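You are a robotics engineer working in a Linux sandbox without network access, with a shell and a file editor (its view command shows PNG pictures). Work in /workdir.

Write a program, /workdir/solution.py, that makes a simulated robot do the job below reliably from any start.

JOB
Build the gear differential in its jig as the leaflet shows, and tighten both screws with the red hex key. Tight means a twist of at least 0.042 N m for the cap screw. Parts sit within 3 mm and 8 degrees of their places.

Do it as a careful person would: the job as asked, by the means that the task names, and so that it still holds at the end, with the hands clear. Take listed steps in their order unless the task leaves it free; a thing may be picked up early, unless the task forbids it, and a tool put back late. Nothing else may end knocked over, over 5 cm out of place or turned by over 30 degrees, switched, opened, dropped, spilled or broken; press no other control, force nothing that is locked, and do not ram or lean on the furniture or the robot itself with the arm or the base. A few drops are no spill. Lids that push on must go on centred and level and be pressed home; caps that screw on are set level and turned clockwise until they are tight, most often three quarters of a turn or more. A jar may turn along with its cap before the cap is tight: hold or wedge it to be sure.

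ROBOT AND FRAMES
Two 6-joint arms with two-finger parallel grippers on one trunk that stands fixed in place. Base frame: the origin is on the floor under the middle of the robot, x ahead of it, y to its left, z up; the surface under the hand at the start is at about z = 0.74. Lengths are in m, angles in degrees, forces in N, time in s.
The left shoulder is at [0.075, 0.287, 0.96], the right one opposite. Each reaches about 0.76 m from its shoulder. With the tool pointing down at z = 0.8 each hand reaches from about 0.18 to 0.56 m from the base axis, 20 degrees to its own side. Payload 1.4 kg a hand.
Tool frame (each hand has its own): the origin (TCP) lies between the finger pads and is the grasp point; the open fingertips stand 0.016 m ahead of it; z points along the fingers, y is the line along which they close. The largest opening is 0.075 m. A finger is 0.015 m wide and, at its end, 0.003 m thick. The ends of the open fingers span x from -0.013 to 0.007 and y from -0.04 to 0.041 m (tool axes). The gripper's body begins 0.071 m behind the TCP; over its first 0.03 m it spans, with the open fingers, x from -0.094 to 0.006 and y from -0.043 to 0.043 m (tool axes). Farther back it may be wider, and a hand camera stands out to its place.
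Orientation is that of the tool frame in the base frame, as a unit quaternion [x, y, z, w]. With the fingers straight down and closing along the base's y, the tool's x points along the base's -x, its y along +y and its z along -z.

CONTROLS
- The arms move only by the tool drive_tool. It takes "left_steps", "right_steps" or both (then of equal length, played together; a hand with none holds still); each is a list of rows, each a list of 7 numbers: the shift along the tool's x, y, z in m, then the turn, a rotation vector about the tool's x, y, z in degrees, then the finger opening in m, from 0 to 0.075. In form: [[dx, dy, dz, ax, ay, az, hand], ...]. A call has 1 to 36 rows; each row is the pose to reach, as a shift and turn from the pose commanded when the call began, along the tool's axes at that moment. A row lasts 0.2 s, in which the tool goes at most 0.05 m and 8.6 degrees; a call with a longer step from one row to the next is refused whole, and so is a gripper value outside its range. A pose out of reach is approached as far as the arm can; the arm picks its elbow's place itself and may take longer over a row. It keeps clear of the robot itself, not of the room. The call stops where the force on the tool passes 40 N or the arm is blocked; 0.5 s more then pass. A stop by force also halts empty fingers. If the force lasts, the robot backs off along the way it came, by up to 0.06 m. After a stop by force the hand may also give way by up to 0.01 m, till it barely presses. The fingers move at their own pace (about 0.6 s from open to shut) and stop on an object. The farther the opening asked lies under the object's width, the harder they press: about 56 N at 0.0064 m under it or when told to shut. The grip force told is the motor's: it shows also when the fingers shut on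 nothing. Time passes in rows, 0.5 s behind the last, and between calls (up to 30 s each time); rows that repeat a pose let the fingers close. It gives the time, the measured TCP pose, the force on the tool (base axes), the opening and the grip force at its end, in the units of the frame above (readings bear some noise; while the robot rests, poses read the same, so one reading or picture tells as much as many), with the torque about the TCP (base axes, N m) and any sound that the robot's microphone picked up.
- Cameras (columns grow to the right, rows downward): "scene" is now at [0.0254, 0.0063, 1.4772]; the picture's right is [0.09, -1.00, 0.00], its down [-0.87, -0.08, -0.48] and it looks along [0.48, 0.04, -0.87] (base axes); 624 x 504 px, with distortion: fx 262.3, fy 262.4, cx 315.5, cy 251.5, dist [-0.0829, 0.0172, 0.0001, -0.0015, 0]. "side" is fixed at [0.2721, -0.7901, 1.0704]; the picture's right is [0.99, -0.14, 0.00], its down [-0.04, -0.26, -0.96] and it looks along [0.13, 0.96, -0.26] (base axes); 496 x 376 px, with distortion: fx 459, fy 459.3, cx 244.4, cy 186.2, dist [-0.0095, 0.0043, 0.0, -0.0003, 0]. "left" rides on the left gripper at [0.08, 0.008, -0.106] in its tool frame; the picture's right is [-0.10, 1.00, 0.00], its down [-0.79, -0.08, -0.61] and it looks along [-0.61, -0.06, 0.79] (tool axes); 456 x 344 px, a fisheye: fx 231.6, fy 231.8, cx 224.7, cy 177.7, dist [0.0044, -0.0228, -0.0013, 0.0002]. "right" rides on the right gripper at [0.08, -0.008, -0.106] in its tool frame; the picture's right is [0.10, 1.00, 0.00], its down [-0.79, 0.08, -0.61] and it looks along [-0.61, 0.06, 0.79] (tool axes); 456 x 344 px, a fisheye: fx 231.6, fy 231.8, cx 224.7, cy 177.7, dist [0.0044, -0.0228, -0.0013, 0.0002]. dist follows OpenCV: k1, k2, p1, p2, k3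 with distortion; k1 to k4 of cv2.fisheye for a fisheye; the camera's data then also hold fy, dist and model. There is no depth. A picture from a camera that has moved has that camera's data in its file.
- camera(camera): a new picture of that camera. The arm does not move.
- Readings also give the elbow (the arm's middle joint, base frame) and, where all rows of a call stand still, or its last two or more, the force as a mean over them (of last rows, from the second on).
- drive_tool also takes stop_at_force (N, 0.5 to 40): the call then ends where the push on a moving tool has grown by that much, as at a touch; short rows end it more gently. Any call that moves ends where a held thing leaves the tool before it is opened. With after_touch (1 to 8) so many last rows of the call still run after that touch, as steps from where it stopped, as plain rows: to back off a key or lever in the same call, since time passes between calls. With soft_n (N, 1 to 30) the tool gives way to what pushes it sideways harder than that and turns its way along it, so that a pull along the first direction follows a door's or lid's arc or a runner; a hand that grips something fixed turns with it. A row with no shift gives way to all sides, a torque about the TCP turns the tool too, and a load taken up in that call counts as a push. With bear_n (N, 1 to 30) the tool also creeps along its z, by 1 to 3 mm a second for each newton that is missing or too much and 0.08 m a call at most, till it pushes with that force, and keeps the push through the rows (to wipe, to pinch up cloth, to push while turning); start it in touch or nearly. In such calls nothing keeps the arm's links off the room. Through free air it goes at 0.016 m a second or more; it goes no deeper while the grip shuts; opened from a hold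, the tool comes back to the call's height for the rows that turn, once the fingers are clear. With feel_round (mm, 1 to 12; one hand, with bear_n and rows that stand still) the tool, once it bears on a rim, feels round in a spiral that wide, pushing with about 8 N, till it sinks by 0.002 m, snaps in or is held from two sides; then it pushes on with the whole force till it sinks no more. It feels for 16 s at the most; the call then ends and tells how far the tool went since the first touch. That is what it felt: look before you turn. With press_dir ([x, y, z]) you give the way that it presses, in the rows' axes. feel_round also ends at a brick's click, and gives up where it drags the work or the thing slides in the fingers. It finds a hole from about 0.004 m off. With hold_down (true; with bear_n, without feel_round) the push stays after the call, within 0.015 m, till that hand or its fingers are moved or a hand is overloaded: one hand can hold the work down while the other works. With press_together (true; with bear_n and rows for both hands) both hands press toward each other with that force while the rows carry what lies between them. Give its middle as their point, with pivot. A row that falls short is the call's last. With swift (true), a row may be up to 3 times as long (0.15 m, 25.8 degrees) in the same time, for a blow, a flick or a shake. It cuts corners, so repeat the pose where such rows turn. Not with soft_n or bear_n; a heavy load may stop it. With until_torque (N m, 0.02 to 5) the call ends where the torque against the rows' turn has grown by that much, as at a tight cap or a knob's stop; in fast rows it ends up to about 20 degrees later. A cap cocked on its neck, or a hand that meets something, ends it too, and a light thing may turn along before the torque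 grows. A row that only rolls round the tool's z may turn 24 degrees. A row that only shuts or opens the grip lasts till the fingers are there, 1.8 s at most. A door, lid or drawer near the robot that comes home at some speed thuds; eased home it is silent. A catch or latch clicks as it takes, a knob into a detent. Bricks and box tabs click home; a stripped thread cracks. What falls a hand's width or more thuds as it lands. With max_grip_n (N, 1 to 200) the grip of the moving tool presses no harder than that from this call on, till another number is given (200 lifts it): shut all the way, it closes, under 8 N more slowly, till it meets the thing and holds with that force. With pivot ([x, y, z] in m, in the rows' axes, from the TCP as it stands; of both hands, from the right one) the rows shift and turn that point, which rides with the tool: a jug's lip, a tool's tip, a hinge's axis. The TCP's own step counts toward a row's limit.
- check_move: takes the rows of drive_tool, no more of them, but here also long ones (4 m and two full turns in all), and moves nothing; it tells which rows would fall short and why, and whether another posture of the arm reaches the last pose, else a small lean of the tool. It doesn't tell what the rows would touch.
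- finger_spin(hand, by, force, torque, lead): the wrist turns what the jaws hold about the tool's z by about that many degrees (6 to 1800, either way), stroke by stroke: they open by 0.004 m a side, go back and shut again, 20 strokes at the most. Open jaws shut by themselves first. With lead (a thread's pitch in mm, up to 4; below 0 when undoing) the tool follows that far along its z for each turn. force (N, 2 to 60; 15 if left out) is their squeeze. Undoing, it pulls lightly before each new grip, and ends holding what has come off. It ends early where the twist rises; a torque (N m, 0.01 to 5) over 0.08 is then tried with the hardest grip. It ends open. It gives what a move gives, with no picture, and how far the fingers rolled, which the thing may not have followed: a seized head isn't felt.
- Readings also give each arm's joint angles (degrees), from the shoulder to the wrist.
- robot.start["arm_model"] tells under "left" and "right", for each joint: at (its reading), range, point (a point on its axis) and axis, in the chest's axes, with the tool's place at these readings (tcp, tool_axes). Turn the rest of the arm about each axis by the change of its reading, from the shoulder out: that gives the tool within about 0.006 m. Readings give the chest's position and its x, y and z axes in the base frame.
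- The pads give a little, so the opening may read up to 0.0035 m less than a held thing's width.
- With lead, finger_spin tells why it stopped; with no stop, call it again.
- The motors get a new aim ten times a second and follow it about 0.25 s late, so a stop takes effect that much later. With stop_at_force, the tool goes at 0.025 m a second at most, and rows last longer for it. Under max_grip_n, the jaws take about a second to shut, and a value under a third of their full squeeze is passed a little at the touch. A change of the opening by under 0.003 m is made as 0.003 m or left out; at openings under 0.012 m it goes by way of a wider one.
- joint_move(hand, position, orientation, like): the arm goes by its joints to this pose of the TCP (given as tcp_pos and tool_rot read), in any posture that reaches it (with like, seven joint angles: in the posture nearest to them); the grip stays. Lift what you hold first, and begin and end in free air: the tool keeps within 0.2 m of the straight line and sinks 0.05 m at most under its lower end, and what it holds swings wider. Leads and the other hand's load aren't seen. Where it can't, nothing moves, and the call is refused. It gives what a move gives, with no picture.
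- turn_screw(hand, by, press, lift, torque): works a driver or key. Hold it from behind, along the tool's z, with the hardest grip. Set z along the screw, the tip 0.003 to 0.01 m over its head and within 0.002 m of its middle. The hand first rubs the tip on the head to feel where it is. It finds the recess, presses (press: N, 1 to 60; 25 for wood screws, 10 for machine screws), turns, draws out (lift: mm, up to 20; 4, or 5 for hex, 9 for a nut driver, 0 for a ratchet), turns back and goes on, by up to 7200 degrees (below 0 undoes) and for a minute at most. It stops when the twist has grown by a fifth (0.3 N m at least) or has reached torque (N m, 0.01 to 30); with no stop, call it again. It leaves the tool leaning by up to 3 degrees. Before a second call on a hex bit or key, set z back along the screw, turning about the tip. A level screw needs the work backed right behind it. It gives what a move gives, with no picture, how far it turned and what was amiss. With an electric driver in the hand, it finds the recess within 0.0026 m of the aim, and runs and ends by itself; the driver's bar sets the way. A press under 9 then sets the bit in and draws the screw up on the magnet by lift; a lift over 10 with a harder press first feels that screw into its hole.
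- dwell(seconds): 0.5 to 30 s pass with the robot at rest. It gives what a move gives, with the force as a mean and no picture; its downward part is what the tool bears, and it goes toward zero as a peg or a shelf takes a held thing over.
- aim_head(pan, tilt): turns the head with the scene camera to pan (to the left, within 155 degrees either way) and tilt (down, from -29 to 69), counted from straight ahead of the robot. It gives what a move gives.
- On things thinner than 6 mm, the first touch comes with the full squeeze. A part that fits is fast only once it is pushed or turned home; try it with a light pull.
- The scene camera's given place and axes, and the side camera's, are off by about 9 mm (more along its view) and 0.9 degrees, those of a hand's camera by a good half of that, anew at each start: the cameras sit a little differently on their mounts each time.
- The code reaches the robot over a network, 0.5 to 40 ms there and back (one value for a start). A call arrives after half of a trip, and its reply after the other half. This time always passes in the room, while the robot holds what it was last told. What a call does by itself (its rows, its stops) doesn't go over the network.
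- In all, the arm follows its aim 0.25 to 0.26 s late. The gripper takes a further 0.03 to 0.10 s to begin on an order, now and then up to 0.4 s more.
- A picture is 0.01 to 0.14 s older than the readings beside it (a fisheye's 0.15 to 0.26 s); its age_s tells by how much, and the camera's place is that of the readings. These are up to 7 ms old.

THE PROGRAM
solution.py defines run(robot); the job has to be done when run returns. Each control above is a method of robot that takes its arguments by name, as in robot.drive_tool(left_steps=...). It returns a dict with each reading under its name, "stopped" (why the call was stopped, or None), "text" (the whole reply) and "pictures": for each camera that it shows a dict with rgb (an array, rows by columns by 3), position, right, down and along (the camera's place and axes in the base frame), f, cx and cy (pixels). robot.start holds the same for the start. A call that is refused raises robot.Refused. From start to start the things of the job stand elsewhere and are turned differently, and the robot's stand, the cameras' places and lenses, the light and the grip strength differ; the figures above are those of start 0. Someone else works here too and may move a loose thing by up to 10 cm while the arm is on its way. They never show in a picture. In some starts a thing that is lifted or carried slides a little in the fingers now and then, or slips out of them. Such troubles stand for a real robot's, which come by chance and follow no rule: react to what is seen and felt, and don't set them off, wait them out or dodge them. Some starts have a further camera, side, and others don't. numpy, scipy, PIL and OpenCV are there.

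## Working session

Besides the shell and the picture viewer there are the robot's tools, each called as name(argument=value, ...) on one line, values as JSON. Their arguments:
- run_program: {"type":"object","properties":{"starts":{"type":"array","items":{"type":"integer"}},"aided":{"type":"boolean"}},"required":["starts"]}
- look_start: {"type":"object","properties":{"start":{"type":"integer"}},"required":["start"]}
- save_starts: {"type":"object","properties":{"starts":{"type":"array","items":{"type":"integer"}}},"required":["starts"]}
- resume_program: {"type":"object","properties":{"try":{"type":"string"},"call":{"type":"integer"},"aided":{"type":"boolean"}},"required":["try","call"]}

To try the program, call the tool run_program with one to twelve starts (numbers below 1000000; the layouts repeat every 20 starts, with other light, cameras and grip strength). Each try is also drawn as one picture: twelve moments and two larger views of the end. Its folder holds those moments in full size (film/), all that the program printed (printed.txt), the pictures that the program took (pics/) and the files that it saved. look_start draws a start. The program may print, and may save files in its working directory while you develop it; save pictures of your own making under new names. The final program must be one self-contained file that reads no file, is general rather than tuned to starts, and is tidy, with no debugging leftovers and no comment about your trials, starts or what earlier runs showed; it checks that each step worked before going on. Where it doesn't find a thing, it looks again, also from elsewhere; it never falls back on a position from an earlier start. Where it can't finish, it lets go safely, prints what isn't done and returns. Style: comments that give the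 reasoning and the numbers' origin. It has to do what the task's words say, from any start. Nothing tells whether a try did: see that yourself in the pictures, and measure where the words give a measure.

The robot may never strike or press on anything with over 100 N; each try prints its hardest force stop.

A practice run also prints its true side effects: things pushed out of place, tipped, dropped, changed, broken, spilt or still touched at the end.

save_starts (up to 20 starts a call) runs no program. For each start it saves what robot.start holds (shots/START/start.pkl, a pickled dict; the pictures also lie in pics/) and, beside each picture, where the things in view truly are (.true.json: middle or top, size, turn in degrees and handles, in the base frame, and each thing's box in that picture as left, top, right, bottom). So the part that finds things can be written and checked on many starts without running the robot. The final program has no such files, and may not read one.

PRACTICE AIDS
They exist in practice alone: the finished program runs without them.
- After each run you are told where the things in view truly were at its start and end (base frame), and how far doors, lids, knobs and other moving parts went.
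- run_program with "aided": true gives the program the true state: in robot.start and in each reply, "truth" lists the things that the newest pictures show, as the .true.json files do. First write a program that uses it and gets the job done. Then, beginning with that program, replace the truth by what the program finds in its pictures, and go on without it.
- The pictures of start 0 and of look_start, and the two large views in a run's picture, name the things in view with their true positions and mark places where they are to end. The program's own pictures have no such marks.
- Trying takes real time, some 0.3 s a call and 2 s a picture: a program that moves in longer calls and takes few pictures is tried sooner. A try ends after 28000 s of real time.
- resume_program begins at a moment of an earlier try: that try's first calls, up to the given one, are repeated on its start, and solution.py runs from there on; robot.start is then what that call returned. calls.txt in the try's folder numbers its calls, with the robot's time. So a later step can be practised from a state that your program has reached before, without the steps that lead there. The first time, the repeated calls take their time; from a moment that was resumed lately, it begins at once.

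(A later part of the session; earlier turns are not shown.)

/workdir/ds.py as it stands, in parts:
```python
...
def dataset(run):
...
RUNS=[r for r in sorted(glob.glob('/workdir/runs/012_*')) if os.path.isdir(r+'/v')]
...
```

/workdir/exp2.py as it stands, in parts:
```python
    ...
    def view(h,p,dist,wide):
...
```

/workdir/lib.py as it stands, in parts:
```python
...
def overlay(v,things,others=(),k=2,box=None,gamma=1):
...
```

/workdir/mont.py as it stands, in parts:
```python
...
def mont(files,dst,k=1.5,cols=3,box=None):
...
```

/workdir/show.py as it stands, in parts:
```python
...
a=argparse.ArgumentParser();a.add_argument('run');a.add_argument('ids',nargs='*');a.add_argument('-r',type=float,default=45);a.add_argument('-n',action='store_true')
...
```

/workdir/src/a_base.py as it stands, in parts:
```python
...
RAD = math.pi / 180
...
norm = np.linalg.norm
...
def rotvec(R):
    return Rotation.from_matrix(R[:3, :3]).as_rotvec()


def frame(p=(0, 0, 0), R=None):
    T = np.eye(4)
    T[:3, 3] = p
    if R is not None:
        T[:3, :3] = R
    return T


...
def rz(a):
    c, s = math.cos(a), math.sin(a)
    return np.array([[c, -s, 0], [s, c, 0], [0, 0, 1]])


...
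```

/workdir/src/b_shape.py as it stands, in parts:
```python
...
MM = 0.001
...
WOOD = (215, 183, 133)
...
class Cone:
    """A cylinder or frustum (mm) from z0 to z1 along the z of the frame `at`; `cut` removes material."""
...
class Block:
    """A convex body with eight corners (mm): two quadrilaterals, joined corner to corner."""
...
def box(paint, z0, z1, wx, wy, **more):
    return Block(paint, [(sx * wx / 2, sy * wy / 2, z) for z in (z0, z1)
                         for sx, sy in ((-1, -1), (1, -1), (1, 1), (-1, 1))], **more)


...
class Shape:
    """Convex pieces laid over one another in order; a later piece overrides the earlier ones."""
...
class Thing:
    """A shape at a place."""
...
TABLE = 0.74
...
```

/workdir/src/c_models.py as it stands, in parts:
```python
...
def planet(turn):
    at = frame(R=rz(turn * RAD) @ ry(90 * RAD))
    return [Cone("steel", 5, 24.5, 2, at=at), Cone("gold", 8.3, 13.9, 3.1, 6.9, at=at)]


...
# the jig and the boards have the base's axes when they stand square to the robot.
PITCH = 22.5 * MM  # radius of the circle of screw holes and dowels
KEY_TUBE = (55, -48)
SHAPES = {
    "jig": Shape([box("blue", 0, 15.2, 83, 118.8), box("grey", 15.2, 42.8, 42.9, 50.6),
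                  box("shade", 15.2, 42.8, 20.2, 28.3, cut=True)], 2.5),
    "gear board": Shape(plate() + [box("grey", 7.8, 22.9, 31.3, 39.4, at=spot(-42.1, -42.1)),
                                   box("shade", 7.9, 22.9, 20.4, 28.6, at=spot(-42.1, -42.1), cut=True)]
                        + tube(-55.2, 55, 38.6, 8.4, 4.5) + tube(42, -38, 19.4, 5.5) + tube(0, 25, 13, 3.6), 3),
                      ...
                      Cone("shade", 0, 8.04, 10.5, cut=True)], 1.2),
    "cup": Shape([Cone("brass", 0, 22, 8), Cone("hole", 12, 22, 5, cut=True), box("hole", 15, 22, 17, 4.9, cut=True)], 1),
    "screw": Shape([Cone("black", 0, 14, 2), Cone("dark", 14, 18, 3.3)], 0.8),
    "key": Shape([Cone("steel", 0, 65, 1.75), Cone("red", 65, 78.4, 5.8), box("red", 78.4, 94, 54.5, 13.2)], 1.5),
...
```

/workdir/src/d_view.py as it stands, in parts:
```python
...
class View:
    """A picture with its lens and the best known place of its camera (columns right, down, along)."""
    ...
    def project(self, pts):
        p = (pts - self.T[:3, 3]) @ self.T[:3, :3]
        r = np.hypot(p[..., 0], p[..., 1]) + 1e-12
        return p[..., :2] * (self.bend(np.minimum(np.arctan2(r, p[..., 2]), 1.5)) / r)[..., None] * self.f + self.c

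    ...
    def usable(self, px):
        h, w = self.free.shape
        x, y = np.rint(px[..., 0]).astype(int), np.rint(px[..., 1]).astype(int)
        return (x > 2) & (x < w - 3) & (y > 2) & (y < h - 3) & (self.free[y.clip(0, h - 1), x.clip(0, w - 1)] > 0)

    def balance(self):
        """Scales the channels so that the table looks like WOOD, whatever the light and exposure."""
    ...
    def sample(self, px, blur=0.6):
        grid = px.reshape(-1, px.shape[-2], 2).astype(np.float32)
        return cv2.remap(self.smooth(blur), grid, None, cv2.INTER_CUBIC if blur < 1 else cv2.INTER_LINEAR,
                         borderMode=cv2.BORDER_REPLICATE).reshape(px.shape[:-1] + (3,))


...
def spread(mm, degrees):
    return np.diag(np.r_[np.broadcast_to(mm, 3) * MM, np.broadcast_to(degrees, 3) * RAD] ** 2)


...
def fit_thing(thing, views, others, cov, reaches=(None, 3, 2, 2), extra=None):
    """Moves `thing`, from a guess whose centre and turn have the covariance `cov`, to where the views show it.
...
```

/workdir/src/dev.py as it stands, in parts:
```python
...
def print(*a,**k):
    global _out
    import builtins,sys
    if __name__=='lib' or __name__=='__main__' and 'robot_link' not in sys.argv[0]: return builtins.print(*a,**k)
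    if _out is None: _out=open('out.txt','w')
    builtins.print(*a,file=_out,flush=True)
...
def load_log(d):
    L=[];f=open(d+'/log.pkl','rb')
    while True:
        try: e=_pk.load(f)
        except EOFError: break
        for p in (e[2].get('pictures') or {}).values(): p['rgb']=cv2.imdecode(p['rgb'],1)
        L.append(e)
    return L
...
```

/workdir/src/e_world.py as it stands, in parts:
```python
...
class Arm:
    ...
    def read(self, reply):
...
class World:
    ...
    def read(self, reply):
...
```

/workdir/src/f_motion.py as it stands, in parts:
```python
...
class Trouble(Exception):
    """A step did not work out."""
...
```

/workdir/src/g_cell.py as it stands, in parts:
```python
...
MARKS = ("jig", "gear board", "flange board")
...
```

```bash
cd /workdir && cat src/i_handle.py src/dev.py aid.py ds.py lib.py build.sh
```

```text
# ---------------------------------------------------------------------------- taking and setting parts

class Hold:
    """A way to hold a part: the point between the pads (mm along its axis), the width there, how far the
    fingertips reach past that point, the squeeze, and the step between the closing directions that work."""

    def __init__(self, height, width, past, force, step=15, flip=False, first=0):
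        self.height, self.width, self.past, self.force = height * MM, width * MM, past * MM, force
        self.turns, self.flip = range(first, 360, step), flip

    def frame(self, turn, lean):
        """The tool in the part's frame. The finger widens backward, so a deep hold lies a little behind its front."""
        R = (rx(math.pi) if self.flip else np.eye(3)) @ pointing([0, 0, 0], turn, lean)[:3, :3]
        return frame(self.height * Z, R) @ frame([0, 0, self.past - 0.016])


HOLDS = {"case": Hold(31, 54, 8, 200), "lower sun": Hold(32, 28, 4.5, 200), "cross": Hold(4.7, 27.8, 2.2, 200, 90),
         "upper sun": Hold(9, 8, 8, 200, flip=True), "gasket": Hold(0.75, 54.2, 2.5, 6), "ring": Hold(16.5, 19.4, 5, 200),
         "screw": Hold(16, 6.6, 3, 200), "key": Hold(86, 13.2, 14, 200, 180), "bearing": Hold(4.5, 31.8, 3.5, 200),
         "cup": Hold(12, 16, 6, 200)}


class Handler(Cell):
    """Plans grips, and picks parts up with them."""

    def comfort(self, hand, T, fingers, skip, extra=(), want=0.004):
        """How good a working pose is: about 0 at best, None if it is out of reach or touches something."""
        q = hand.joints_for(T, 5 * RAD)
        if q is None or hand.joints_for(lifted(T, 0.025), 2 * RAD) is None:
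            return None
        room = min(self.room(hand, q, f, None, skip, extra, 3 * want) for f in fingers)
        if room < 0.0003:
            return None
        spare = np.minimum(q - hand.chain.lo, hand.chain.hi - q)
        spare[2] = q[2] - hand.chain.crank - 15 * RAD
        return -want / room + 1 / 3 - (np.maximum(0, 1 - spare / (25 * RAD)) ** 2).sum() - 0.1 * abs(q[5]) - 0.3 * abs(q[4])

    def plan(self, thing, hold, seats, hands, extra=()):
        """The best (merit, hand, tool in the part's frame, seat, opening) to take `thing` to one of `seats`."""
        best, skip = None, (thing.name, "left", "right")
        shut, eased = finger_shape(hold.width), finger_shape(hold.width + 0.005)
        wide = {gap: finger_shape(min(0.075, hold.width + gap)) for gap in (0.016, 0.009)}
        for hand in hands:
            placing = {}
            for lean in sorted(range(-50, 51, 5), key=abs):
                if best and best[0] > -abs(lean) / 25:
                    break
                for turn in hold.turns:
                    grip = hold.frame(turn, lean)
                    T = thing.T @ grip
                    if T[2, 2] > -0.55 or abs(T[2, 1]) > 0.62 or hand.joints_for(T) is None:
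                        continue
                    if apart(hand.body(T, shut)[1], thing) < 0.004:
                        continue
                    takes = [(self.comfort(hand, T, (fingers, shut), skip), gap) for gap, fingers in wide.items()]
                    takes = [(merit - 0.004 / gap + 0.25, gap) for merit, gap in takes if merit is not None]
                    for seat in seats if takes else ():
                        key = tuple((seat @ grip)[:3].round(3).ravel() + 0)
                        if key not in placing:
                            placing[key] = self.comfort(hand, seat @ grip, (eased,), skip, extra)
                        if placing[key] is not None:
                            merit = max(takes)[0] + placing[key] - abs(lean) / 25 - 2 * (1 + T[2, 2])
                            if best is None or merit > best[0]:
                                best = merit, hand, grip, seat, min(0.075, hold.width + max(takes)[1])
        return best

    def take(self, name, seats, hands):
        """Picks a part up so that it can go to one of `seats`. Returns the hand and the seat."""
        thing, hold = self.things[name], HOLDS.get(name) or HOLDS[KIND[name]]
        found = self.plan(thing, hold, seats, hands)
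        if found is None:
            raise Trouble(f"no grip on the {name}")
        merit, hand, grip, seat, hand.jaws = found
        print("plan", name, hand.name, round(merit, 2), (hand.joints_for(thing.T @ grip) / RAD).round(0), (hand.joints_for(seat @ grip) / RAD).round(0), hand.jaws)  #dev

        def goal(back=0.0):
            return lifted(thing.T @ grip, back * unit(Z - (thing.T @ grip)[:3, 2]))

        self.travel(hand, goal(0.045))
        self.look(hand, thing)
        hand.slide(goal(hold.past + 0.014))
        self.look(hand, thing)
        allow = np.r_[0.7 * MM, 0.7 * MM, 1.2 * MM, [1.5 * RAD] * 3]
        hand.settle(goal(hold.past + 0.014), thing.centre(), allow * [2, 2, 4, 1, 1, 1], 3)
        hand.slide(goal(0.002), 0.008)
        self.look(hand, thing)
        hand.settle(goal(), apply(thing.T, hold.height * Z), allow)
        self.look(hand, thing)
        hand.settle(goal(), apply(thing.T, hold.height * Z), allow)
        hand.grip(0, hold.force)
        print("gripped", hand.opening, (gap(hand.tool(), goal()) * SC).round(1))  #dev
        self.world.put(thing, spread(1, 2), hand)
        hand.slide(lifted(hand.tool(), 0.035), 0.01)
        self.look(hand, thing)
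        print("in hand", hand.opening, (gap(inv(hand.tool()) @ thing.T @ grip, np.eye(4)) * SC).round(1))  #dev
        return hand, seat
import pickle as _pk, time as _tm, os as _os, io as _io
np.set_printoptions(precision=3,suppress=True,linewidth=170)
SC=np.array([1e3,1e3,1e3,57.3,57.3,57.3])
_out=None
def print(*a,**k):
    global _out
    import builtins,sys
    if __name__=='lib' or __name__=='__main__' and 'robot_link' not in sys.argv[0]: return builtins.print(*a,**k)
    if _out is None: _out=open('out.txt','w')
    builtins.print(*a,file=_out,flush=True)
class Rec:
    """dev only: logs calls"""
    def __init__(s,robot):
        s.r=robot;s.start=robot.start;s.Refused=robot.Refused;s.f=open('log.pkl','wb');s.n=0;s.tag=None;s.truth={};s.t=0
        s.put('start',{},robot.start)
    def put(s,name,k,r):
        r=dict(r);s.t=r.get('t',s.t)
        if r.get('truth'): s.last_truth=r['truth']
        if r.get('pictures'): r['pictures']={c:{**p,'rgb':cv2.imencode('.png',p['rgb'])[1]} for c,p in r['pictures'].items()}
        _pk.dump((name,k,r,s.tag),s.f);s.f.flush()
    def __getattr__(s,name):
        def f(**k):
            try: r=getattr(s.r,name)(**k)
            except s.Refused as e:
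                print('REFUSED',name,e);raise
            s.n+=1;s.put(name,k,r)
            if name in('finger_spin','turn_screw') or r.get('stopped') or 'bear_n' in k or 'sound' in r.get('text',''):
                print('  [%d %s] %s | %s'%(s.n,name,r.get('stopped'),' ; '.join(l for l in r['text'].split('\n') if not l.startswith(('left_','right_','chest','head pan','left joints','right joints')))[:500]))
            return r
        return f
def load_log(d):
    L=[];f=open(d+'/log.pkl','rb')
    while True:
        try: e=_pk.load(f)
        except EOFError: break
        for p in (e[2].get('pictures') or {}).values(): p['rgb']=cv2.imdecode(p['rgb'],1)
        L.append(e)
    return L
def rpose(r,h): return frame(r[h+'_tcp_pos'],Rotation.from_quat(r[h+'_tool_rot']).as_matrix())
def down(p,yaw=0,pitch=0,side=0): return frame(p,rz(yaw*RAD)@rx(side*RAD)@ry((180-pitch)*RAD))
class _P(_pk.Pickler):
    def persistent_id(s,o):
        if isinstance(o,type) and globals().get(o.__name__) is o and o.__module__ not in('builtins',) and not o.__module__.startswith(('scipy','numpy')): return 'c:'+o.__name__
        if isinstance(o,Rec): return 'robot'
        if isinstance(o,Shape):
            for k,v in SHAPES.items():
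                if v is o: return 's:'+k
    def reducer_override(s,o):
        if type(o).__name__ in globals() and globals()[type(o).__name__] is type(o) and hasattr(o,'__dict__') and not type(o).__module__.startswith(('scipy','numpy')):
            d=dict(o.__dict__)
            if 'cache' in d: d['cache']={}
            return (_blank_proxy,(type(o),),d)
        return NotImplemented
import copyreg as _cr
_blank_proxy=object.__new__
def dev_dump(o,f): _P(open(f,'wb')).dump(o)
def dev_load(f,robot=None):
    class U(_pk.Unpickler):
        def persistent_load(s,p): return robot if p=='robot' else SHAPES[p[2:]] if p[0]=='s' else globals()[p[2:]]
    return U(open(f,'rb')).load()
_t0=_tm.time()
def dev_mark(cell,name):
    v=cell.views;cell.views=v[-12:];cell.ncalls=cell.robot.n
    dev_dump(cell,'cp_%s.pkl'%name.replace(' ','_'));cell.views=v
    print('=== CHECKPOINT',name,'call',cell.robot.n,'t',cell.robot.t,'real %.0f cpu %.0f'%(_tm.time()-_t0,_tm.process_time()))
def dev_resume(robot,run,name):
    c=dev_load('/workdir/runs/%s/cp_%s.pkl'%(run,name.replace(' ','_')),robot);robot.n=c.ncalls
    for h in c.hands:
        if h.band.ndim==1: h.band=np.array([h.band]*2);h.band[:,1]=[1.9*RAD,1.15*RAD]
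        if not hasattr(h,'exact'): h.exact=h.aim is not None;h.aim=h.aim if h.exact else h.chain.fk(h.q)
    return c
def dev_look(cell,hand,view,seen,wanted):
    n=cell.robot.n;o=[]
    for k,v in seen.items():
        if k.endswith('#') or v is None: continue
        f=seen[k+'#'];o.append('%s %.2f'%(k,v)+(' %s v%.1f m%.0f'%((f[0]*SC).round(1),f[1],f[2]) if any(t.name==k for t in wanted) or f[2]>25 else ''))
    print(' look',n,hand.name,'|'.join(o))
    _os.makedirs('v',exist_ok=True)
    dev_dump((view,[t.at(t.T.copy()) for t in cell.things.values()],[t.name for t in wanted],hand.tool()),'v/%04d.pkl'%n)
NAMES={'differential jig':['jig'],'gear board':['gear board'],'flange board':['flange board'],'differential case':['case'],'planet cross':['cross'],'sun gear':['lower sun','upper sun'],'gasket':['gasket'],'ring gear':['ring'],'hub bearing':['bearing'],'drive cup':['cup'],'cap screw':['first screw','second screw'],'red hex key':['key']}
def aided_init(c,truth):
    for t in truth:
        if 'leaflet' in t['name']:
            c.walls=[Thing('leaflet',Shape([box('white',0,270,425,198)],30),frame([*t['centre'][:2],TABLE],rz(t['yaw']*RAD)))]
        if t['name'] not in NAMES: continue
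        ns=NAMES[t['name']];n=ns[t['tilt']>150] if 'sun' in t['name'] else [n for n in ns if n not in c.things][0]
        sh=SHAPES[KIND[n]]
        if n in MARKS:
            T=frame([*t['centre'][:2],TABLE],rz((t['yaw']+90)*RAD));cov=spread([1e-3]*3,1e-3) if n=='jig' else spread([2,2,.1],[.02,.02,1])
        else:
            T=frame(t['centre'],rz(t['yaw']*RAD)@rx(math.pi*(t['tilt']>150)))@frame(-sh.mid);tl=t['tilt']%180
            cov=spread([1.5,1.5,.7],[tl+.5,tl+.5,2])
        c.world.put(Thing(n,sh,T),cov)
def tell(c,*names):
    c.robot.camera(camera='scene')
    for t in c.robot.last_truth:
        if any(n in t['name'] for n in names): print('   TRUTH',t['name'],np.array(t['centre'])*1e3,t['yaw'],t['tilt'],t['foot_top_z'])
def show(c,*names):
    for n in names:
        t=c.things[n];print('   EST',n,(t.centre()*1e3).round(1),'yaw %.1f'%(math.atan2(t.T[1,0],t.T[0,0])/RAD),'axis',(t.T[:3,2]/RAD).round(1)[:2])
def seats_of(T,n): return [T@frame(R=rz(2*math.pi*k/n)) for k in range(n)]
def warm(c):
    for h in c.hands: c.park(h)
    J=c.things['jig'].T[:3,3]
    for h,s in((c.left,1),(c.right,-1)):
        for p,roll,pitch,side,op in(([-.06,.16,.2],0,0,0,.075),([-.03,.07,.16],-40,10,0,.02),([-.05,.2,.14],50,0,-20,.02),([0,.12,.17],-80,0,0,.05)):
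            h.jaws=op;T=pointing(J+np.array(p)*[1,s,1],roll*s,pitch,side*s)
            try: c.travel(h,T)
            except Trouble as e: print(e);continue
            c.look(h)
        c.park(h)
def peek(c,hand,thing,seat):
    """observer's opinion without changing the filter"""
    import copy
    if not getattr(c,'watching',0): return
    o=c.other(hand);c.look(o);v=c.views[-1];t=thing.at(thing.T.copy())
    sc,_=fit_thing(t,[v],c.world.scene(o),spread(1.5,1.5))
    d=gap(t.T,thing.T)[:3];r=unit(thing.centre()-v.T[:3,3]);d-=r*(d@r)
    print('   peek %.2f'%sc,(d*1e3).round(1))
def goal_of(c,thing,seat): return lambda z: lifted(seat@inv(c.world.grips[thing.name][1]),z)
def at(c,hand,thing,seat,loose=None,tag='AT'):
    if loose: c.world.loosen(thing,spread(*loose))
    c.look(hand,thing);print('   '+tag,(gap(thing.T,seat)*SC).round(1),'F',hand.force,'open',hand.opening);peek(c,hand,thing,seat)
def hover(c,hand,thing,seat,up,allow=(.3,.3,1.5,1,1,.7),point=0,obs=True):
    goal=goal_of(c,thing,seat)
    c.travel(hand,goal(up+0.02));c.watching=False
    c.look(hand,thing);hand.slide(goal(up+.002),0.008)
    for i in range(2):
        c.look(hand,thing);hand.settle(goal(up),apply(seat,point*Z)+up*Z,np.array(allow)/SC)
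    at(c,hand,thing,seat,tag='HOVER')
    return goal
def release(c,hand,thing,seat,opening,name,up=.04):
    hand.grip(opening);thing.T=seat.copy();c.world.put(thing,spread([.7,.7,2],2))
    hand.slide(lifted(hand.tool(),up),0.01);at(c,hand,thing,seat,tag='END');tell(c,name)
    if thing.name not in c.firm and thing.name in('case','ring'): c.firm.append(thing.name)
    dev_mark(c,thing.name)
def refresh(c,name):
    """aid: puts a thing where the truth says if it has been moved"""
    for cam in('scene','left','right'):
        c.robot.camera(camera=cam)
        ts=[t for t in c.robot.last_truth if name in NAMES.get(t['name'],[])]
        old=c.things[name]
        if 'sun' in name: ts=[t for t in ts if (t['tilt']>150)==(old.T[2,2]<0)]
        if 'screw' in name: ts=[t for t in ts if t['centre'][2]<.79 and not any(norm(o.centre()-t['centre'])<.004 for o in c.things.values() if o is not old)]
        if not ts: continue
        t=min(ts,key=lambda t:norm(np.array(t['centre'])-old.centre()))
        if norm(np.array(t['centre'])-old.centre())>.004:
            print('MOVED',name,t);sh=old.shape;tl=t['tilt']%180
            old.T=frame(t['centre'],rz(t['yaw']*RAD)@rx(math.pi*(t['tilt']>150)))@frame(-sh.mid);c.world.put(old,spread([1.5,1.5,.7],[tl+.5,tl+.5,2]))
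        return
def screws(robot,cam='right'):
    robot.camera(camera=cam);print('   TRUTH',[(t['name'],t['centre'],t['yaw'],t['tilt']) for t in robot.last_truth if 'screw' in t['name'] or 'key' in t['name'] or 'case' in t['name']])
def tipat(c,hand,key,seat,tag='',look=True):
    if look: c.look(hand,key)
    print('   TIP',tag,((key.T[:3,3]-seat[:3,3])*1e3).round(2),'rot',(gap(key.T,seat)[3:]/RAD).round(1),'F',hand.force,'roll %.0f'%(hand.q[5]/RAD))
def about(T,point,a): return frame(point)@frame(R=rz(a*RAD))@frame(-point)@T
from lib import *
def dataset(run):
    L=load_log(run);tr={}
    for e in L:
        for t in e[2].get('truth') or []:
            tr[(t['name'],tuple(np.round(np.array(t['centre'])/.004)))]=t
    T=[]
    for t in tr.values():
        if not any(o['name']==t['name'] and norm(np.array(o['centre'])-t['centre'])<.004 for o in T): T.append(t)
    V=[dev_load(f)[0] for f in sorted(glob.glob(run+'/v/*.pkl'))]
    sc=[e[2]['pictures']['scene'] for e in L if 'scene' in (e[2].get('pictures') or {})][-1]
    return T,V,sc,L
RUNS=[r for r in sorted(glob.glob('/workdir/runs/012_*')) if os.path.isdir(r+'/v')]
if __name__=='__main__':
    kind,r=sys.argv[1],float(sys.argv[2])*MM;ims=[]
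    for run in RUNS:
        T,V,sc,L=dataset(run)
        for t in T:
            if kind not in t['name']: continue
            p=np.array(t['centre']);print(run[-2:],{k:v for k,v in t.items() if k not in('name','box','handles')})
            vs=[v for v in V if v.usable(v.project(p)[None])[0] and trace(v.own,v.T[:3,3],unit(p-v.T[:3,3])[None])[2][0]<0]
            vs.sort(key=lambda v:norm(v.T[:3,3]-p))
            for v in vs[:int(sys.argv[3])]:
                im=crop(v,[],p,r,150,gamma=.85);cv2.putText(im,run[-2:]+' %d'%t['tilt'],(2,12),0,.4,(0,0,255));ims.append(im)
    mont(ims,'view/a.png',1,12)
import glob,os,sys,pickle
for _f in sorted(glob.glob('/workdir/src/[a-z]_*.py'))+['/workdir/src/dev.py']: exec(compile(open(_f).read(),_f,'exec'))
from mont import mont
def overlay(v,things,others=(),k=2,box=None,gamma=1):
    im=v.rgb[:,:,::-1].copy()
    if gamma!=1: im=((im/255.)**gamma*255).astype(np.uint8)
    x0,y0,x1,y1=box if box is not None else (0,0,im.shape[1],im.shape[0])
    M=np.array([[k,0,-k*x0+(k-1)/2],[0,k,-k*y0+(k-1)/2]],float)
    im=cv2.warpAffine(im,M,(int((x1-x0)*k),int((y1-y0)*k)),flags=cv2.INTER_CUBIC)
    for t in things:
        e=Edges(v,t,list(others)+list(things),most=3000)
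        for p,n in zip(e.px@M[:,:2].T+M[:,2],e.n):
            d=np.array([n[1],-n[0]])*0.8
            cv2.line(im,tuple(np.int32((p-d)*16)),tuple(np.int32((p+d)*16)),(255,0,255),1,cv2.LINE_AA,4)
    return im
def around(v,p,r):
    c=v.project(np.array(p,float));w=r/norm(p-v.T[:3,3])*v.f[0];return (c[0]-w,c[1]-w,c[0]+w,c[1]+w)
def crop(v,things,p,r,size=300,others=(),gamma=1):
    b=around(v,p,r);return cv2.resize(overlay(v,things,others,size/(b[2]-b[0]),b,gamma),(size,size))
#!/bin/bash
# build.sh exp.py : dev build ; build.sh : final build
cd /workdir
if [ -n "$1" ]; then cat src/[a-z]_*.py src/dev.py "$@" > solution.py
else cat src/[a-z]_*.py | grep -v '#dev' > solution.py; fi
python3 -m py_compile solution.py
```

```bash
cd /workdir && cat exp6.py exp13.py exp14.py exp8.py show.py mont.py tr.py; ls runs; python3 -c "
from ds import *
T,V,sc,L=dataset(RUNS[0])
for t in T: print({k:v for k,v in t.items() if k!='box'})
print(len(V),[ (v.T[:3,3].round(2)) for v in V])
ims=[sc['rgb'][:,:,::-1]]+[v.rgb[:,:,::-1] for v in V]
mont([cv2.resize(np.ascontiguousarray(i),(456,344)) for i in ims],'view/a.png',1,4)
"
```

```text
def run(robot):
    robot=Rec(robot);c=Handler(robot)
    for h in c.hands: c.park(h)
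    robot.aim_head(pan=0,tilt=60);robot.dwell(seconds=.5);robot.camera(camera='scene')
    tr=robot.last_truth;aided_init(c,[t for t in tr if 'board' in t['name'] or 'jig' in t['name'] or 'leaflet' in t['name']])
    for h,b,s in((c.left,'gear board',1),(c.right,'flange board',-1)):
        B=c.things[b].T[:3,3]
        for dx,dy,bear,slope,d in((0,-.07,-10,15,.27),(.09,-.05,-45,25,.23),(-.09,-.05,-80,15,.23),(-.08,.12,20,5,.23),(.09,.12,50,25,.23)):
            r=c.behold(h,B+[dx,dy*s,0.008],bear*s,slope,d);print(r,h.q/RAD)
        c.park(h)
    dev_mark(c,'survey')
def run(robot):
    robot=Rec(robot);c=dev_resume(robot,'025_start1','stroke1');hand=c.right;key=c.things['key'];a0=c.a0;top=c.top.copy()+[0,0,-.005]
    ring=c.things['ring'];sc=c.things['first screw'];print(top,ring.T[:3,3]);sc.T=frame(top-.018*Z);c.world.put(sc,spread(.7,.3));c.world.loosen(ring,spread([.5,.5,.1],[.1,.1,1]))
    G=lambda:c.world.grips['key'][1];G0=G().copy()
    pose=lambda a,z:frame(top+z*Z,rz(a*RAD))@inv(G())
    arc=lambda a,b,z:[hand.joints_for(pose(t,z),1.5*RAD) for t in np.linspace(a,b,2+int(abs(a-b)/6))]
    print(c.behold(c.left,top,-90,55,.2,sc),c.left.q/RAD,c.views[-1].T[:3,3]-top)
    ray=unit(key.centre()-(hand.tool()@hand.eye())[:3,3]);cov=spread(.5,[1,1,.3]);cov[:3,:3]+=np.outer(ray,ray)*.0025**2;c.world.loosen(key,cov)
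    b=0
    for a in(0,60,120,180,90,0):
        if a!=b: hand.glide(arc(a0-b,a0-a,.006),.04)
        b=a;c.look(hand);c.look(c.left,key,sc);print('G',(gap(inv(G0)@G(),np.eye(4))*SC).round(2),'tip',((key.T[:3,3]-top)*1e3).round(1),'screw',(apply(sc.T,.018*Z)-top)*1e3,'ring',ring.T[:3,3]*1e3);screws(robot,'left')
    c.top2=top;dev_mark(c,'calibrated')
def run(robot):
    robot=Rec(robot);c=dev_resume(robot,'028_start1','calibrated');hand=c.right;key=c.things['key'];a0=c.a0;top=np.array([.3553,.0428,.8195])
    G=lambda:c.world.grips['key'][1];rng=np.random.default_rng(1)
    pose=lambda a,z:frame(top+z*Z,rz(a*RAD))@inv(G())
    arc=lambda a,b,z:[hand.joints_for(pose(t,z),1.5*RAD) for t in np.linspace(a,b,2+int(abs(a-b)/6))]
    def turn(a,b,z,F,hold=1):
        path=np.array(arc(a,b,z));cmd=[k+hand.lead(q,-F*Z,G()[:3,3]) for q,k in zip(path[1:],hand.led(path))]
        r=hand.play(cmd+cmd[-1:]*hold);lag=wrap(math.atan2(key.T[1,0],key.T[0,0])/RAD-b,360);d=(key.T[:3,3]-top)*1e3
        print('   %4d'%(a0-b),d.round(1),'lag %.2f dq %.2f'%(lag,(cmd[-1]-hand.q)[5]/RAD),'T',r['right_wrist_torque'][2],[l for l in r['text'].split('\n') if 'sound' in l or 'crack' in l or 'hear' in l]);return lag,d
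    a=0;F=3;ins=0
    for n in range(8):
        J=hand.chain.jacobian(hand.q);v=np.cross(J[3:,1],top-hand.chain.links(hand.q)[1][1]);off=v/v[2]*.0015
        for i in range(2):
            c.look(hand);hand.settle(lifted(pose(a0-a,0),off),top+off,np.array((.25,.25,.7,1,1,4))/SC,5)
        q=hand.q.copy();dq=np.zeros(6);dq[1]=hand.band[1,1]+.0015/abs(v[2]);tip=G()[:3,3]
        hand.play([q+dq+hand.lead(q,-1*Z,tip),q+dq+hand.lead(q,-F*Z,tip)]);d=(key.T[:3,3]-top)*1e3;print('down',d.round(1),hand.force)
        lag=0;marked=0;first=a
        while a<187 and lag<12:
            inside=d[2]<-1.6 and norm(d[:2])<2.2
            if not inside and (norm(d[:2])>1.8 and a>first): break
            step=(6 if lag<.5 else 2) if inside else 12
            lag,d=turn(a0-a,a0-a-step,-.001,F+2*inside,0 if not inside else 1);a+=step
            if d[2]<-1.6 and not marked: marked=1;ins+=1;c.a=a;c.top2=top;dev_mark(c,'in%d'%n)
        screws(robot,'scene')
        if lag>=12: break
        turn(a0-a,a0-a+2.5,-.001,0);a-=2.5
        hand.slide(pose(a0-a,.005),.004,False);print('up',((key.T[:3,3]-top)*1e3).round(1))
        if a>130: hand.glide(arc(a0-a,a0,.006),.04);a=0;print('back',((key.T[:3,3]-top)*1e3).round(1),hand.band/RAD)
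        c.a=a;c.top2=top;dev_mark(c,'stroke%d'%n)
        if ins>=3: break
def run(robot):
    robot=Rec(robot);c=dev_resume(robot,'014_start1','ring');case=c.things['case']
    C=lambda z,x=0:case.T@frame([x,0,z*MM])
    ring=c.things['ring'];ring.T=C(39.8);c.world.put(ring,spread(.2,.2))
    for name,s in(('first screw',1),('second screw',-1)):
        c.travel(c.right,pointing([.3,-.2,.9]));refresh(c,name)
        hand,seat=c.take(name,seats_of(C(33+5.3,s*PITCH),12),[c.right]);thing=c.things[name]
        dev_mark(c,name+' held')
        goal=hover(c,hand,thing,seat,.0087+.002);c.seat=seat;dev_mark(c,name+' hover')
        for z in(.006,.002,-.001):
            hand.slide(goal(z),0.003);at(c,hand,thing,seat,(1,2))
        release(c,hand,thing,seat,.014,'screw')
"""show.py run ids|all|a-b [-r radius_mm (0: whole picture)] [-n no overlay] [-s size] [-c cols] [-t thing]"""
from lib import *
import argparse
a=argparse.ArgumentParser();a.add_argument('run');a.add_argument('ids',nargs='*');a.add_argument('-r',type=float,default=45);a.add_argument('-n',action='store_true')
a.add_argument('-s',type=int,default=320);a.add_argument('-c',type=int,default=4);a.add_argument('-t');a.add_argument('-o',default='view/a.png');a.add_argument('-b',action='store_true');a.add_argument('-g',type=float,default=0.8);a.add_argument('-z',type=float,default=0);a=a.parse_args()
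d=glob.glob('runs/%s*'%a.run)[0];have=sorted(int(os.path.basename(f)[:4]) for f in glob.glob(d+'/v/*.pkl'))
ids=[]
for s in a.ids or ['0-99999']:
    lo,hi=(s.split('-')*2)[:2];ids+=[i for i in have if int(lo)<=i<=int(hi)]
ims=[]
for i in ids:
    v,th,wanted,tool=dev_load(d+'/v/%04d.pkl'%i);T={t.name:t for t in th}
    for plain in([True,False] if a.b else [a.n]):
        draw=[] if plain else th+v.own[:1]+[t for t in v.own if 'fingers' in t.name]
        if a.r==0: im=overlay(v,draw,k=a.s/320,box=(0,0,456,270),gamma=a.g)
        else:
            n=a.t or (wanted[0] if wanted else 'jig');im=crop(v,draw,(T[n].centre() if n in T else T['jig'].centre())+a.z*1e-3*Z,a.r*1e-3,a.s,gamma=a.g)
        cv2.putText(im,str(i),(3,14),0,0.5,(0,0,255),1);ims.append(im)
mont(ims,a.o,1,a.c);print(ids)
import sys,cv2,numpy as np,os
def mont(files,dst,k=1.5,cols=3,box=None):
    T=[]
    for f in files:
        im=cv2.imread(f) if isinstance(f,str) else f
        if box: im=im[box[1]:box[3],box[0]:box[2]]
        im=cv2.resize(im,None,fx=k,fy=k,interpolation=cv2.INTER_CUBIC)
        if isinstance(f,str): cv2.putText(im,os.path.basename(f)[:-4],(3,14),0,0.5,(255,0,255),1)
        T.append(im)
    H=max(t.shape[0] for t in T);W=max(t.shape[1] for t in T)
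    T=[np.pad(t,((0,H-t.shape[0]),(0,W-t.shape[1]),(0,0))) for t in T]
    cols=min(cols,len(T))
    while len(T)%cols: T.append(np.zeros_like(T[0]))
    cv2.imwrite(dst,np.vstack([np.hstack(T[i:i+cols]) for i in range(0,len(T),cols)]))
if __name__=='__main__':
    mont(sys.argv[4:],sys.argv[1],float(sys.argv[2]),int(sys.argv[3]))
import json,glob,numpy as np,pickle
def truth(s):
    T=[]
    for c in ['scene','left','right','side']:
        try: d=json.load(open(f'shots/{s}/pics/000_{c}.true.json'))
        except: continue
        for t in d['things']:
            if not any(t['name']==u['name'] and t['centre']==u['centre'] for u in T): T.append(t)
    return T
if __name__=='__main__':
  from collections import defaultdict
  D=defaultdict(list)
  for s in range(20):
    for t in truth(s): D[t['name']].append((s,t))
  for n,l in D.items():
    print('==',n, set(tuple(t['size']) for s,t in l))
    print('; '.join('%d:(%d,%d,%d) y%d t%d'%(s,*[round(1000*x) for x in t['centre']],t['yaw'],t['tilt']) for s,t in l))
  for s in range(20):
    d=pickle.load(open(f'shots/{s}/start.pkl','rb'))
    print(s,d['left_tcp_pos'],d['right_tcp_pos'],d['chest position'],d['head pan, tilt'],{c:(p['rgb'].shape[:2],p['f']) for c,p in d['pictures'].items()})
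002_start4
003_start0
004_start0
005_start7
006_start10
006_start7
007_start7
008_start7
009_start1
010_start1
011_start1
012_start22
012_start23
012_start24
012_start26
012_start27
012_start29
012_start31
012_start32
012_start33
012_start35
012_start37
012_start38
013_start1
014_start1
015_start1
016_start1
017_start1
018_start1
019_start1
020_start1
021_start1
022_start1
023_start1
024_start1
025_start1
026_start1
027_start1
028_start1
029_start1
030_start1
{'name': 'differential case', 'centre': [0.256, 0.288, 0.762], 'size': [0.054, 0.054, 0.044], 'yaw': 46.0, 'tilt': 0, 'foot_top_z': [0.74, 0.784]}
{'name': 'sun gear', 'centre': [0.347, 0.262, 0.767], 'size': [0.028, 0.028, 0.038], 'yaw': 3.0, 'tilt': 0, 'foot_top_z': [0.748, 0.786]}
{'name': 'planet cross', 'centre': [0.399, 0.151, 0.758], 'size': [0.049, 0.049, 0.015], 'yaw': 133.0, 'tilt': 12, 'foot_top_z': [0.746, 0.77]}
{'name': 'sun gear', 'centre': [0.4, 0.225, 0.767], 'size': [0.028, 0.028, 0.038], 'yaw': -94.0, 'tilt': 180, 'foot_top_z': [0.748, 0.786]}
{'name': 'gasket', 'centre': [0.316, -0.203, 0.758], 'size': [0.054, 0.054, 0.002], 'yaw': -88.0, 'tilt': 0, 'foot_top_z': [0.757, 0.758]}
{'name': 'ring gear', 'centre': [0.431, -0.202, 0.758], 'size': [0.059, 0.059, 0.021], 'yaw': 43.0, 'tilt': 0, 'foot_top_z': [0.748, 0.769]}
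{'name': 'hub bearing', 'centre': [0.305, -0.273, 0.76], 'size': [0.032, 0.032, 0.008], 'yaw': -88.0, 'tilt': 0, 'foot_top_z': [0.756, 0.764]}
{'name': 'drive cup', 'centre': [0.236, 0.177, 0.748], 'size': [0.016, 0.016, 0.022], 'yaw': -96.0, 'tilt': 88, 'foot_top_z': [0.737, 0.759]}
{'name': 'cap screw', 'centre': [0.378, -0.14, 0.749], 'size': [0.007, 0.007, 0.018], 'yaw': -110.0, 'tilt': 0, 'foot_top_z': [0.74, 0.758]}
{'name': 'cap screw', 'centre': [0.319, -0.322, 0.757], 'size': [0.007, 0.007, 0.018], 'yaw': 89.0, 'tilt': 0, 'foot_top_z': [0.748, 0.766]}
{'name': 'red hex key', 'centre': [0.419, -0.293, 0.795], 'size': [0.056, 0.014, 0.094], 'yaw': -88.0, 'tilt': 0, 'foot_top_z': [0.748, 0.842]}
{'name': 'flange board', 'centre': [0.362, -0.246, 0.762], 'size': [0.18, 0.18, 0.044], 'yaw': -88.0, 'tilt': 0, 'foot_top_z': [0.74, 0.784]}
{'name': 'differential jig', 'centre': [0.355, -0.03, 0.761], 'size': [0.12, 0.084, 0.043], 'yaw': -90.0, 'tilt': 0, 'foot_top_z': [0.74, 0.783]}
{'name': 'gear board', 'centre': [0.342, 0.174, 0.759], 'size': [0.18, 0.18, 0.039], 'yaw': -94.0, 'tilt': 0, 'foot_top_z': [0.74, 0.779]}
{'name': 'differential leaflet', 'centre': [0.658, -0.021, 0.873], 'size': [0.42, 0.193, 0.265], 'yaw': -85.0, 'tilt': 0, 'foot_top_z': [0.74, 1.005]}
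10 [array([0.27, 0.12, 1.01]), array([0.37, 0.2 , 0.95]), array([0.25, 0.19, 0.97]), array([0.24, 0.29, 0.98]), array([0.36, 0.22, 0.95]), array([ 0.29, -0.21,  1.01]), array([ 0.38, -0.27,  0.95]), array([ 0.27, -0.26,  0.97]), array([ 0.26, -0.36,  0.98]), array([ 0.38, -0.3 ,  0.96])]
```

View /workdir/view/a.png

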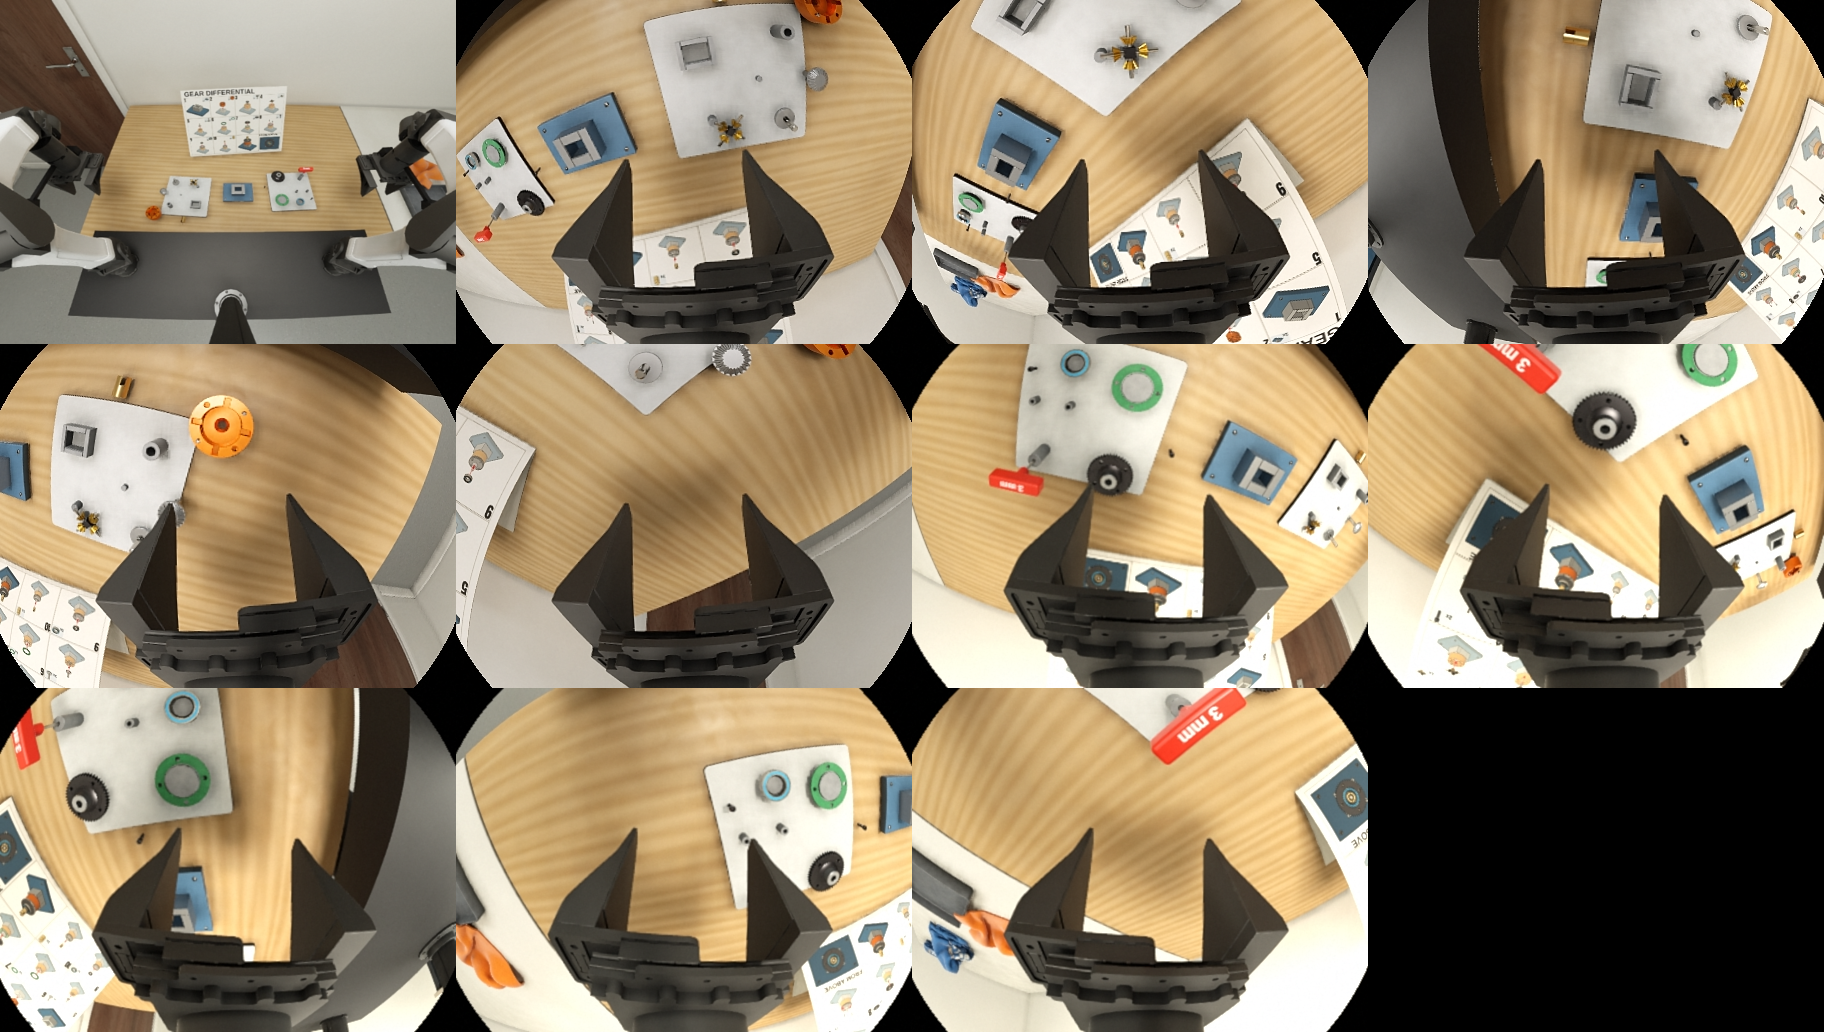

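```bash
cd /workdir && python3 - <<'E'
import re
s=open('src/c_models.py').read()
s=s.replace('PITCH = 22.5 * MM','PITCH = 22.4 * MM')
s=s.replace('''"cup": Shape([Cone("brass", 0, 22, 8), Cone("hole", 12, 22, 5, cut=True), box("hole", 15, 22, 17, 4.9, cut=True)], 1),''','''"cup": Shape([Cone("brass", 0, 22, 8), Cone("hole", 0, 22, 4.3, cut=True), box("hole", 13, 22, 17, 4.8, cut=True)], 1),''')
s=s.replace('''Shape([Cone("black", 0, 14, 2), Cone("dark", 14, 18, 3.3)], 0.8)''','''Shape([Cone("black", 0, 14, 1.8), Cone("dark", 14, 18, 3.2)], 0.8)''')
s=s.replace('Cone("gold", 8.3, 13.9, 3.1, 6.9, at=at)','Cone("gold", 7.8, 13.9, 3.2, 7.2, at=at)')
open('src/c_models.py','w').write(s)
E
cat > src/h_find.py <<'E'


# ---------------------------------------------------------------------------- finding things

def tones(rgb):
    """Log brightness, red over green and green over blue: shade shifts mostly the first."""
    c = np.log(np.maximum(np.asarray(rgb, np.float32), 0) + 12)
    return np.stack([c[..., 1], c[..., 0] - c[..., 1], c[..., 1] - c[..., 2]], -1)


def furniture(view):
    """From a picture of the whole table: its outline, the jig and boards, and the leaflet as an obstacle."""
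    step, corner = 0.002, np.array([0.05, -0.9])
    xy = corner + step * np.stack(np.indices((550, 900)), -1)
    px = view.project(np.concatenate([xy, np.full(xy.shape[:2] + (1,), TABLE + 0.008)], -1))
    light, red, yellow = np.moveaxis(tones(view.sample(px)) - tones(WOOD) * [1, 0, 0], -1, 0)
    wood = (light > -0.7) & (red > 0.07) & (red < 0.3) & (yellow > 0.18) & (yellow < 0.6) & view.usable(px)
    wood = cv2.morphologyEx(wood.astype(np.uint8), cv2.MORPH_OPEN, np.ones((5, 5)))
    _, labels, stats, _ = cv2.connectedComponentsWithStats(wood)
    if len(stats) < 2:
        raise Trouble("the table is not in view")
    hull = cv2.convexHull(cv2.findNonZero(np.isin(labels, 1 + np.flatnonzero(stats[1:, 4] > 0.2 * stats[1:, 4].max())).astype(np.uint8)))
    table = cv2.fillConvexPoly(np.zeros_like(wood), hull, 1) > 0
    white = table & (light > -0.35) & (np.abs(red) < 0.08) & (yellow < 0.16)
    blue = table & (red < -0.1) & (yellow < 0)

    def rectangle(mask, kind, least):
        """The place, within 45 degrees of square, where the kind's outline has most of `mask` in it and least round it."""
        half, best = SHAPES[kind].hi[:2], (least, None)
        grid = step * (np.stack(np.indices((141, 141)), -1) - 70)
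        for yaw in np.arange(-44, 45, 2) * RAD:
            out = (np.abs(grid @ rz(yaw)[:2, :2]) - half).max(-1)
            inner, outer = (out < 0) & (out > -0.025), (out > 0) & (out < 0.015)
            match = cv2.filter2D(mask.astype(np.float32), -1, inner / inner.sum() - outer / outer.sum())
            if match.max() > best[0]:
                best = match.max(), frame([*xy.reshape(-1, 2)[match.argmax()], TABLE], rz(yaw))
        if best[1] is None:
            raise Trouble(f"no {kind} in view")
        return best[1], (np.abs((xy - best[1][:2, 3]) @ best[1][:2, :2]) - half).max(-1) < 0.02

    marks, boards = [Thing("jig", SHAPES["jig"], rectangle(blue, "jig", 0.3)[0])], []
    for _ in range(2):
        T, covered = rectangle(white & (xy[..., 0] < marks[0].T[0, 3] + 0.16), "gear board", 0.45)
        white &= ~covered
        # The green gasket and the blue bearing tell the flange board.
        boards.append(((covered & (red < -0.15)).sum(), T))
    marks += [Thing(name, SHAPES[name], T) for name, (_, T) in zip(MARKS[1:], sorted(boards, key=lambda b: b[0]))]
    for thing in marks:
        fit_thing(thing, [view], [], spread([3, 3, 0.01], [0.01, 0.01, 2]), (2, 2))
    print("marks", [((t.T[:2, 3] * 1e3).round(1), round(rotvec(t.T)[2] / RAD, 1)) for t in marks])  #dev

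    # The leaflet is the large white patch that is left; its foot is the patch's longest edge that faces the robot.
    sheet = cv2.morphologyEx(white.astype(np.uint8), cv2.MORPH_OPEN, np.ones((3, 3)))
    _, labels, stats, _ = cv2.connectedComponentsWithStats(sheet)
    walls = []
    if len(stats) > 1 and stats[1:, 4].max() * step ** 2 > 0.01:
        ring = cv2.convexHull(cv2.findNonZero((labels == 1 + stats[1:, 4].argmax()).astype(np.uint8)))
        ring = corner + step * cv2.approxPolyDP(ring, 4, True)[:, 0, ::-1]
        a, b = max(((a, b) for a, b in zip(ring, np.roll(ring, 1, 0)) if (a + b)[0] / 2 < ring[:, 0].mean()),
                   key=lambda edge: abs(edge[0][1] - edge[1][1]))
        half = max(norm(b - a) / MM / 2, 210) + 10
        # It stands 270 mm high and leans back by some 27 degrees; the block is a little steeper.
        block = Block("white", [(x, y, z) for z, front in ((0, -5), (280, 110)) for x, y in
                                ((front, -half), (220, -half), (220, half), (front, half))])
        walls = [Thing("leaflet", Shape([block], 20), frame([*(a + b) / 2, TABLE], rz(math.atan((a - b)[0] / (b - a)[1]))))]
    return corner + step * hull[:, 0, ::-1], marks, walls
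E
cat > t16.py <<'E'
from ds import *
ims=[]
for run in sorted(glob.glob('runs/012_*')):
    L=load_log(run);es=[e for e in L if 'scene' in (e[2].get('pictures') or {})];e=es[-1]
    v=View(e[2]['pictures']['scene']);v.balance();t0=_tm.time()
    try: table,marks,walls=furniture(v)
    except Trouble as x: print(run,x);continue
    tr={t['name']:t for t in e[2]['truth']}
    o=[]
    for m in marks:
        t=tr[[k for k in tr if m.name in k][0]];o.append('%s %.1f'%(((m.T[:2,3]-t['centre'][:2])*1e3).round(0),rotvec(m.T)[2]/RAD-t['yaw']-90))
    t=tr['differential leaflet'];R=rz((t['yaw']+90)*RAD);foot=np.array(t['centre'])+R@[-.096,0,0]
    print(run[-2:],o,'leaflet',((walls[0].T[:2,3]-foot[:2])*1e3).round(0),round(rotvec(walls[0].T)[2]/RAD-t['yaw']-90),walls[0].shape.hi[1],'%.1fs'%(_tm.time()-t0))
    im=overlay(v,marks+walls,k=1);cv2.polylines(im,[v.project(np.c_[table,np.full(len(table),TABLE)]).astype(np.int32)],True,(0,255,0));ims.append(im[60:400])
mont(ims,'view/a.png',1,3)
E
sed -i 's/^from lib import \*/from lib import *\nfrom lib import _tm/' ds.py; sed -i '1a from lib import _tm' t16.py; python3 t16.py | grep -v ^marks
```

```text
Traceback (most recent call last):
  File "/workdir/t16.py", line 12, in <module>
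    t=tr[[k for k in tr if m.name in k][0]];o.append('%s %.1f'%(((m.T[:2,3]-t['centre'][:2])*1e3).round(0),rotvec(m.T)[2]/RAD-t['yaw']-90))
         ~~~~~~~~~~~~~~~~~~~~~~~~~~~~~~^^^
IndexError: list index out of range
```

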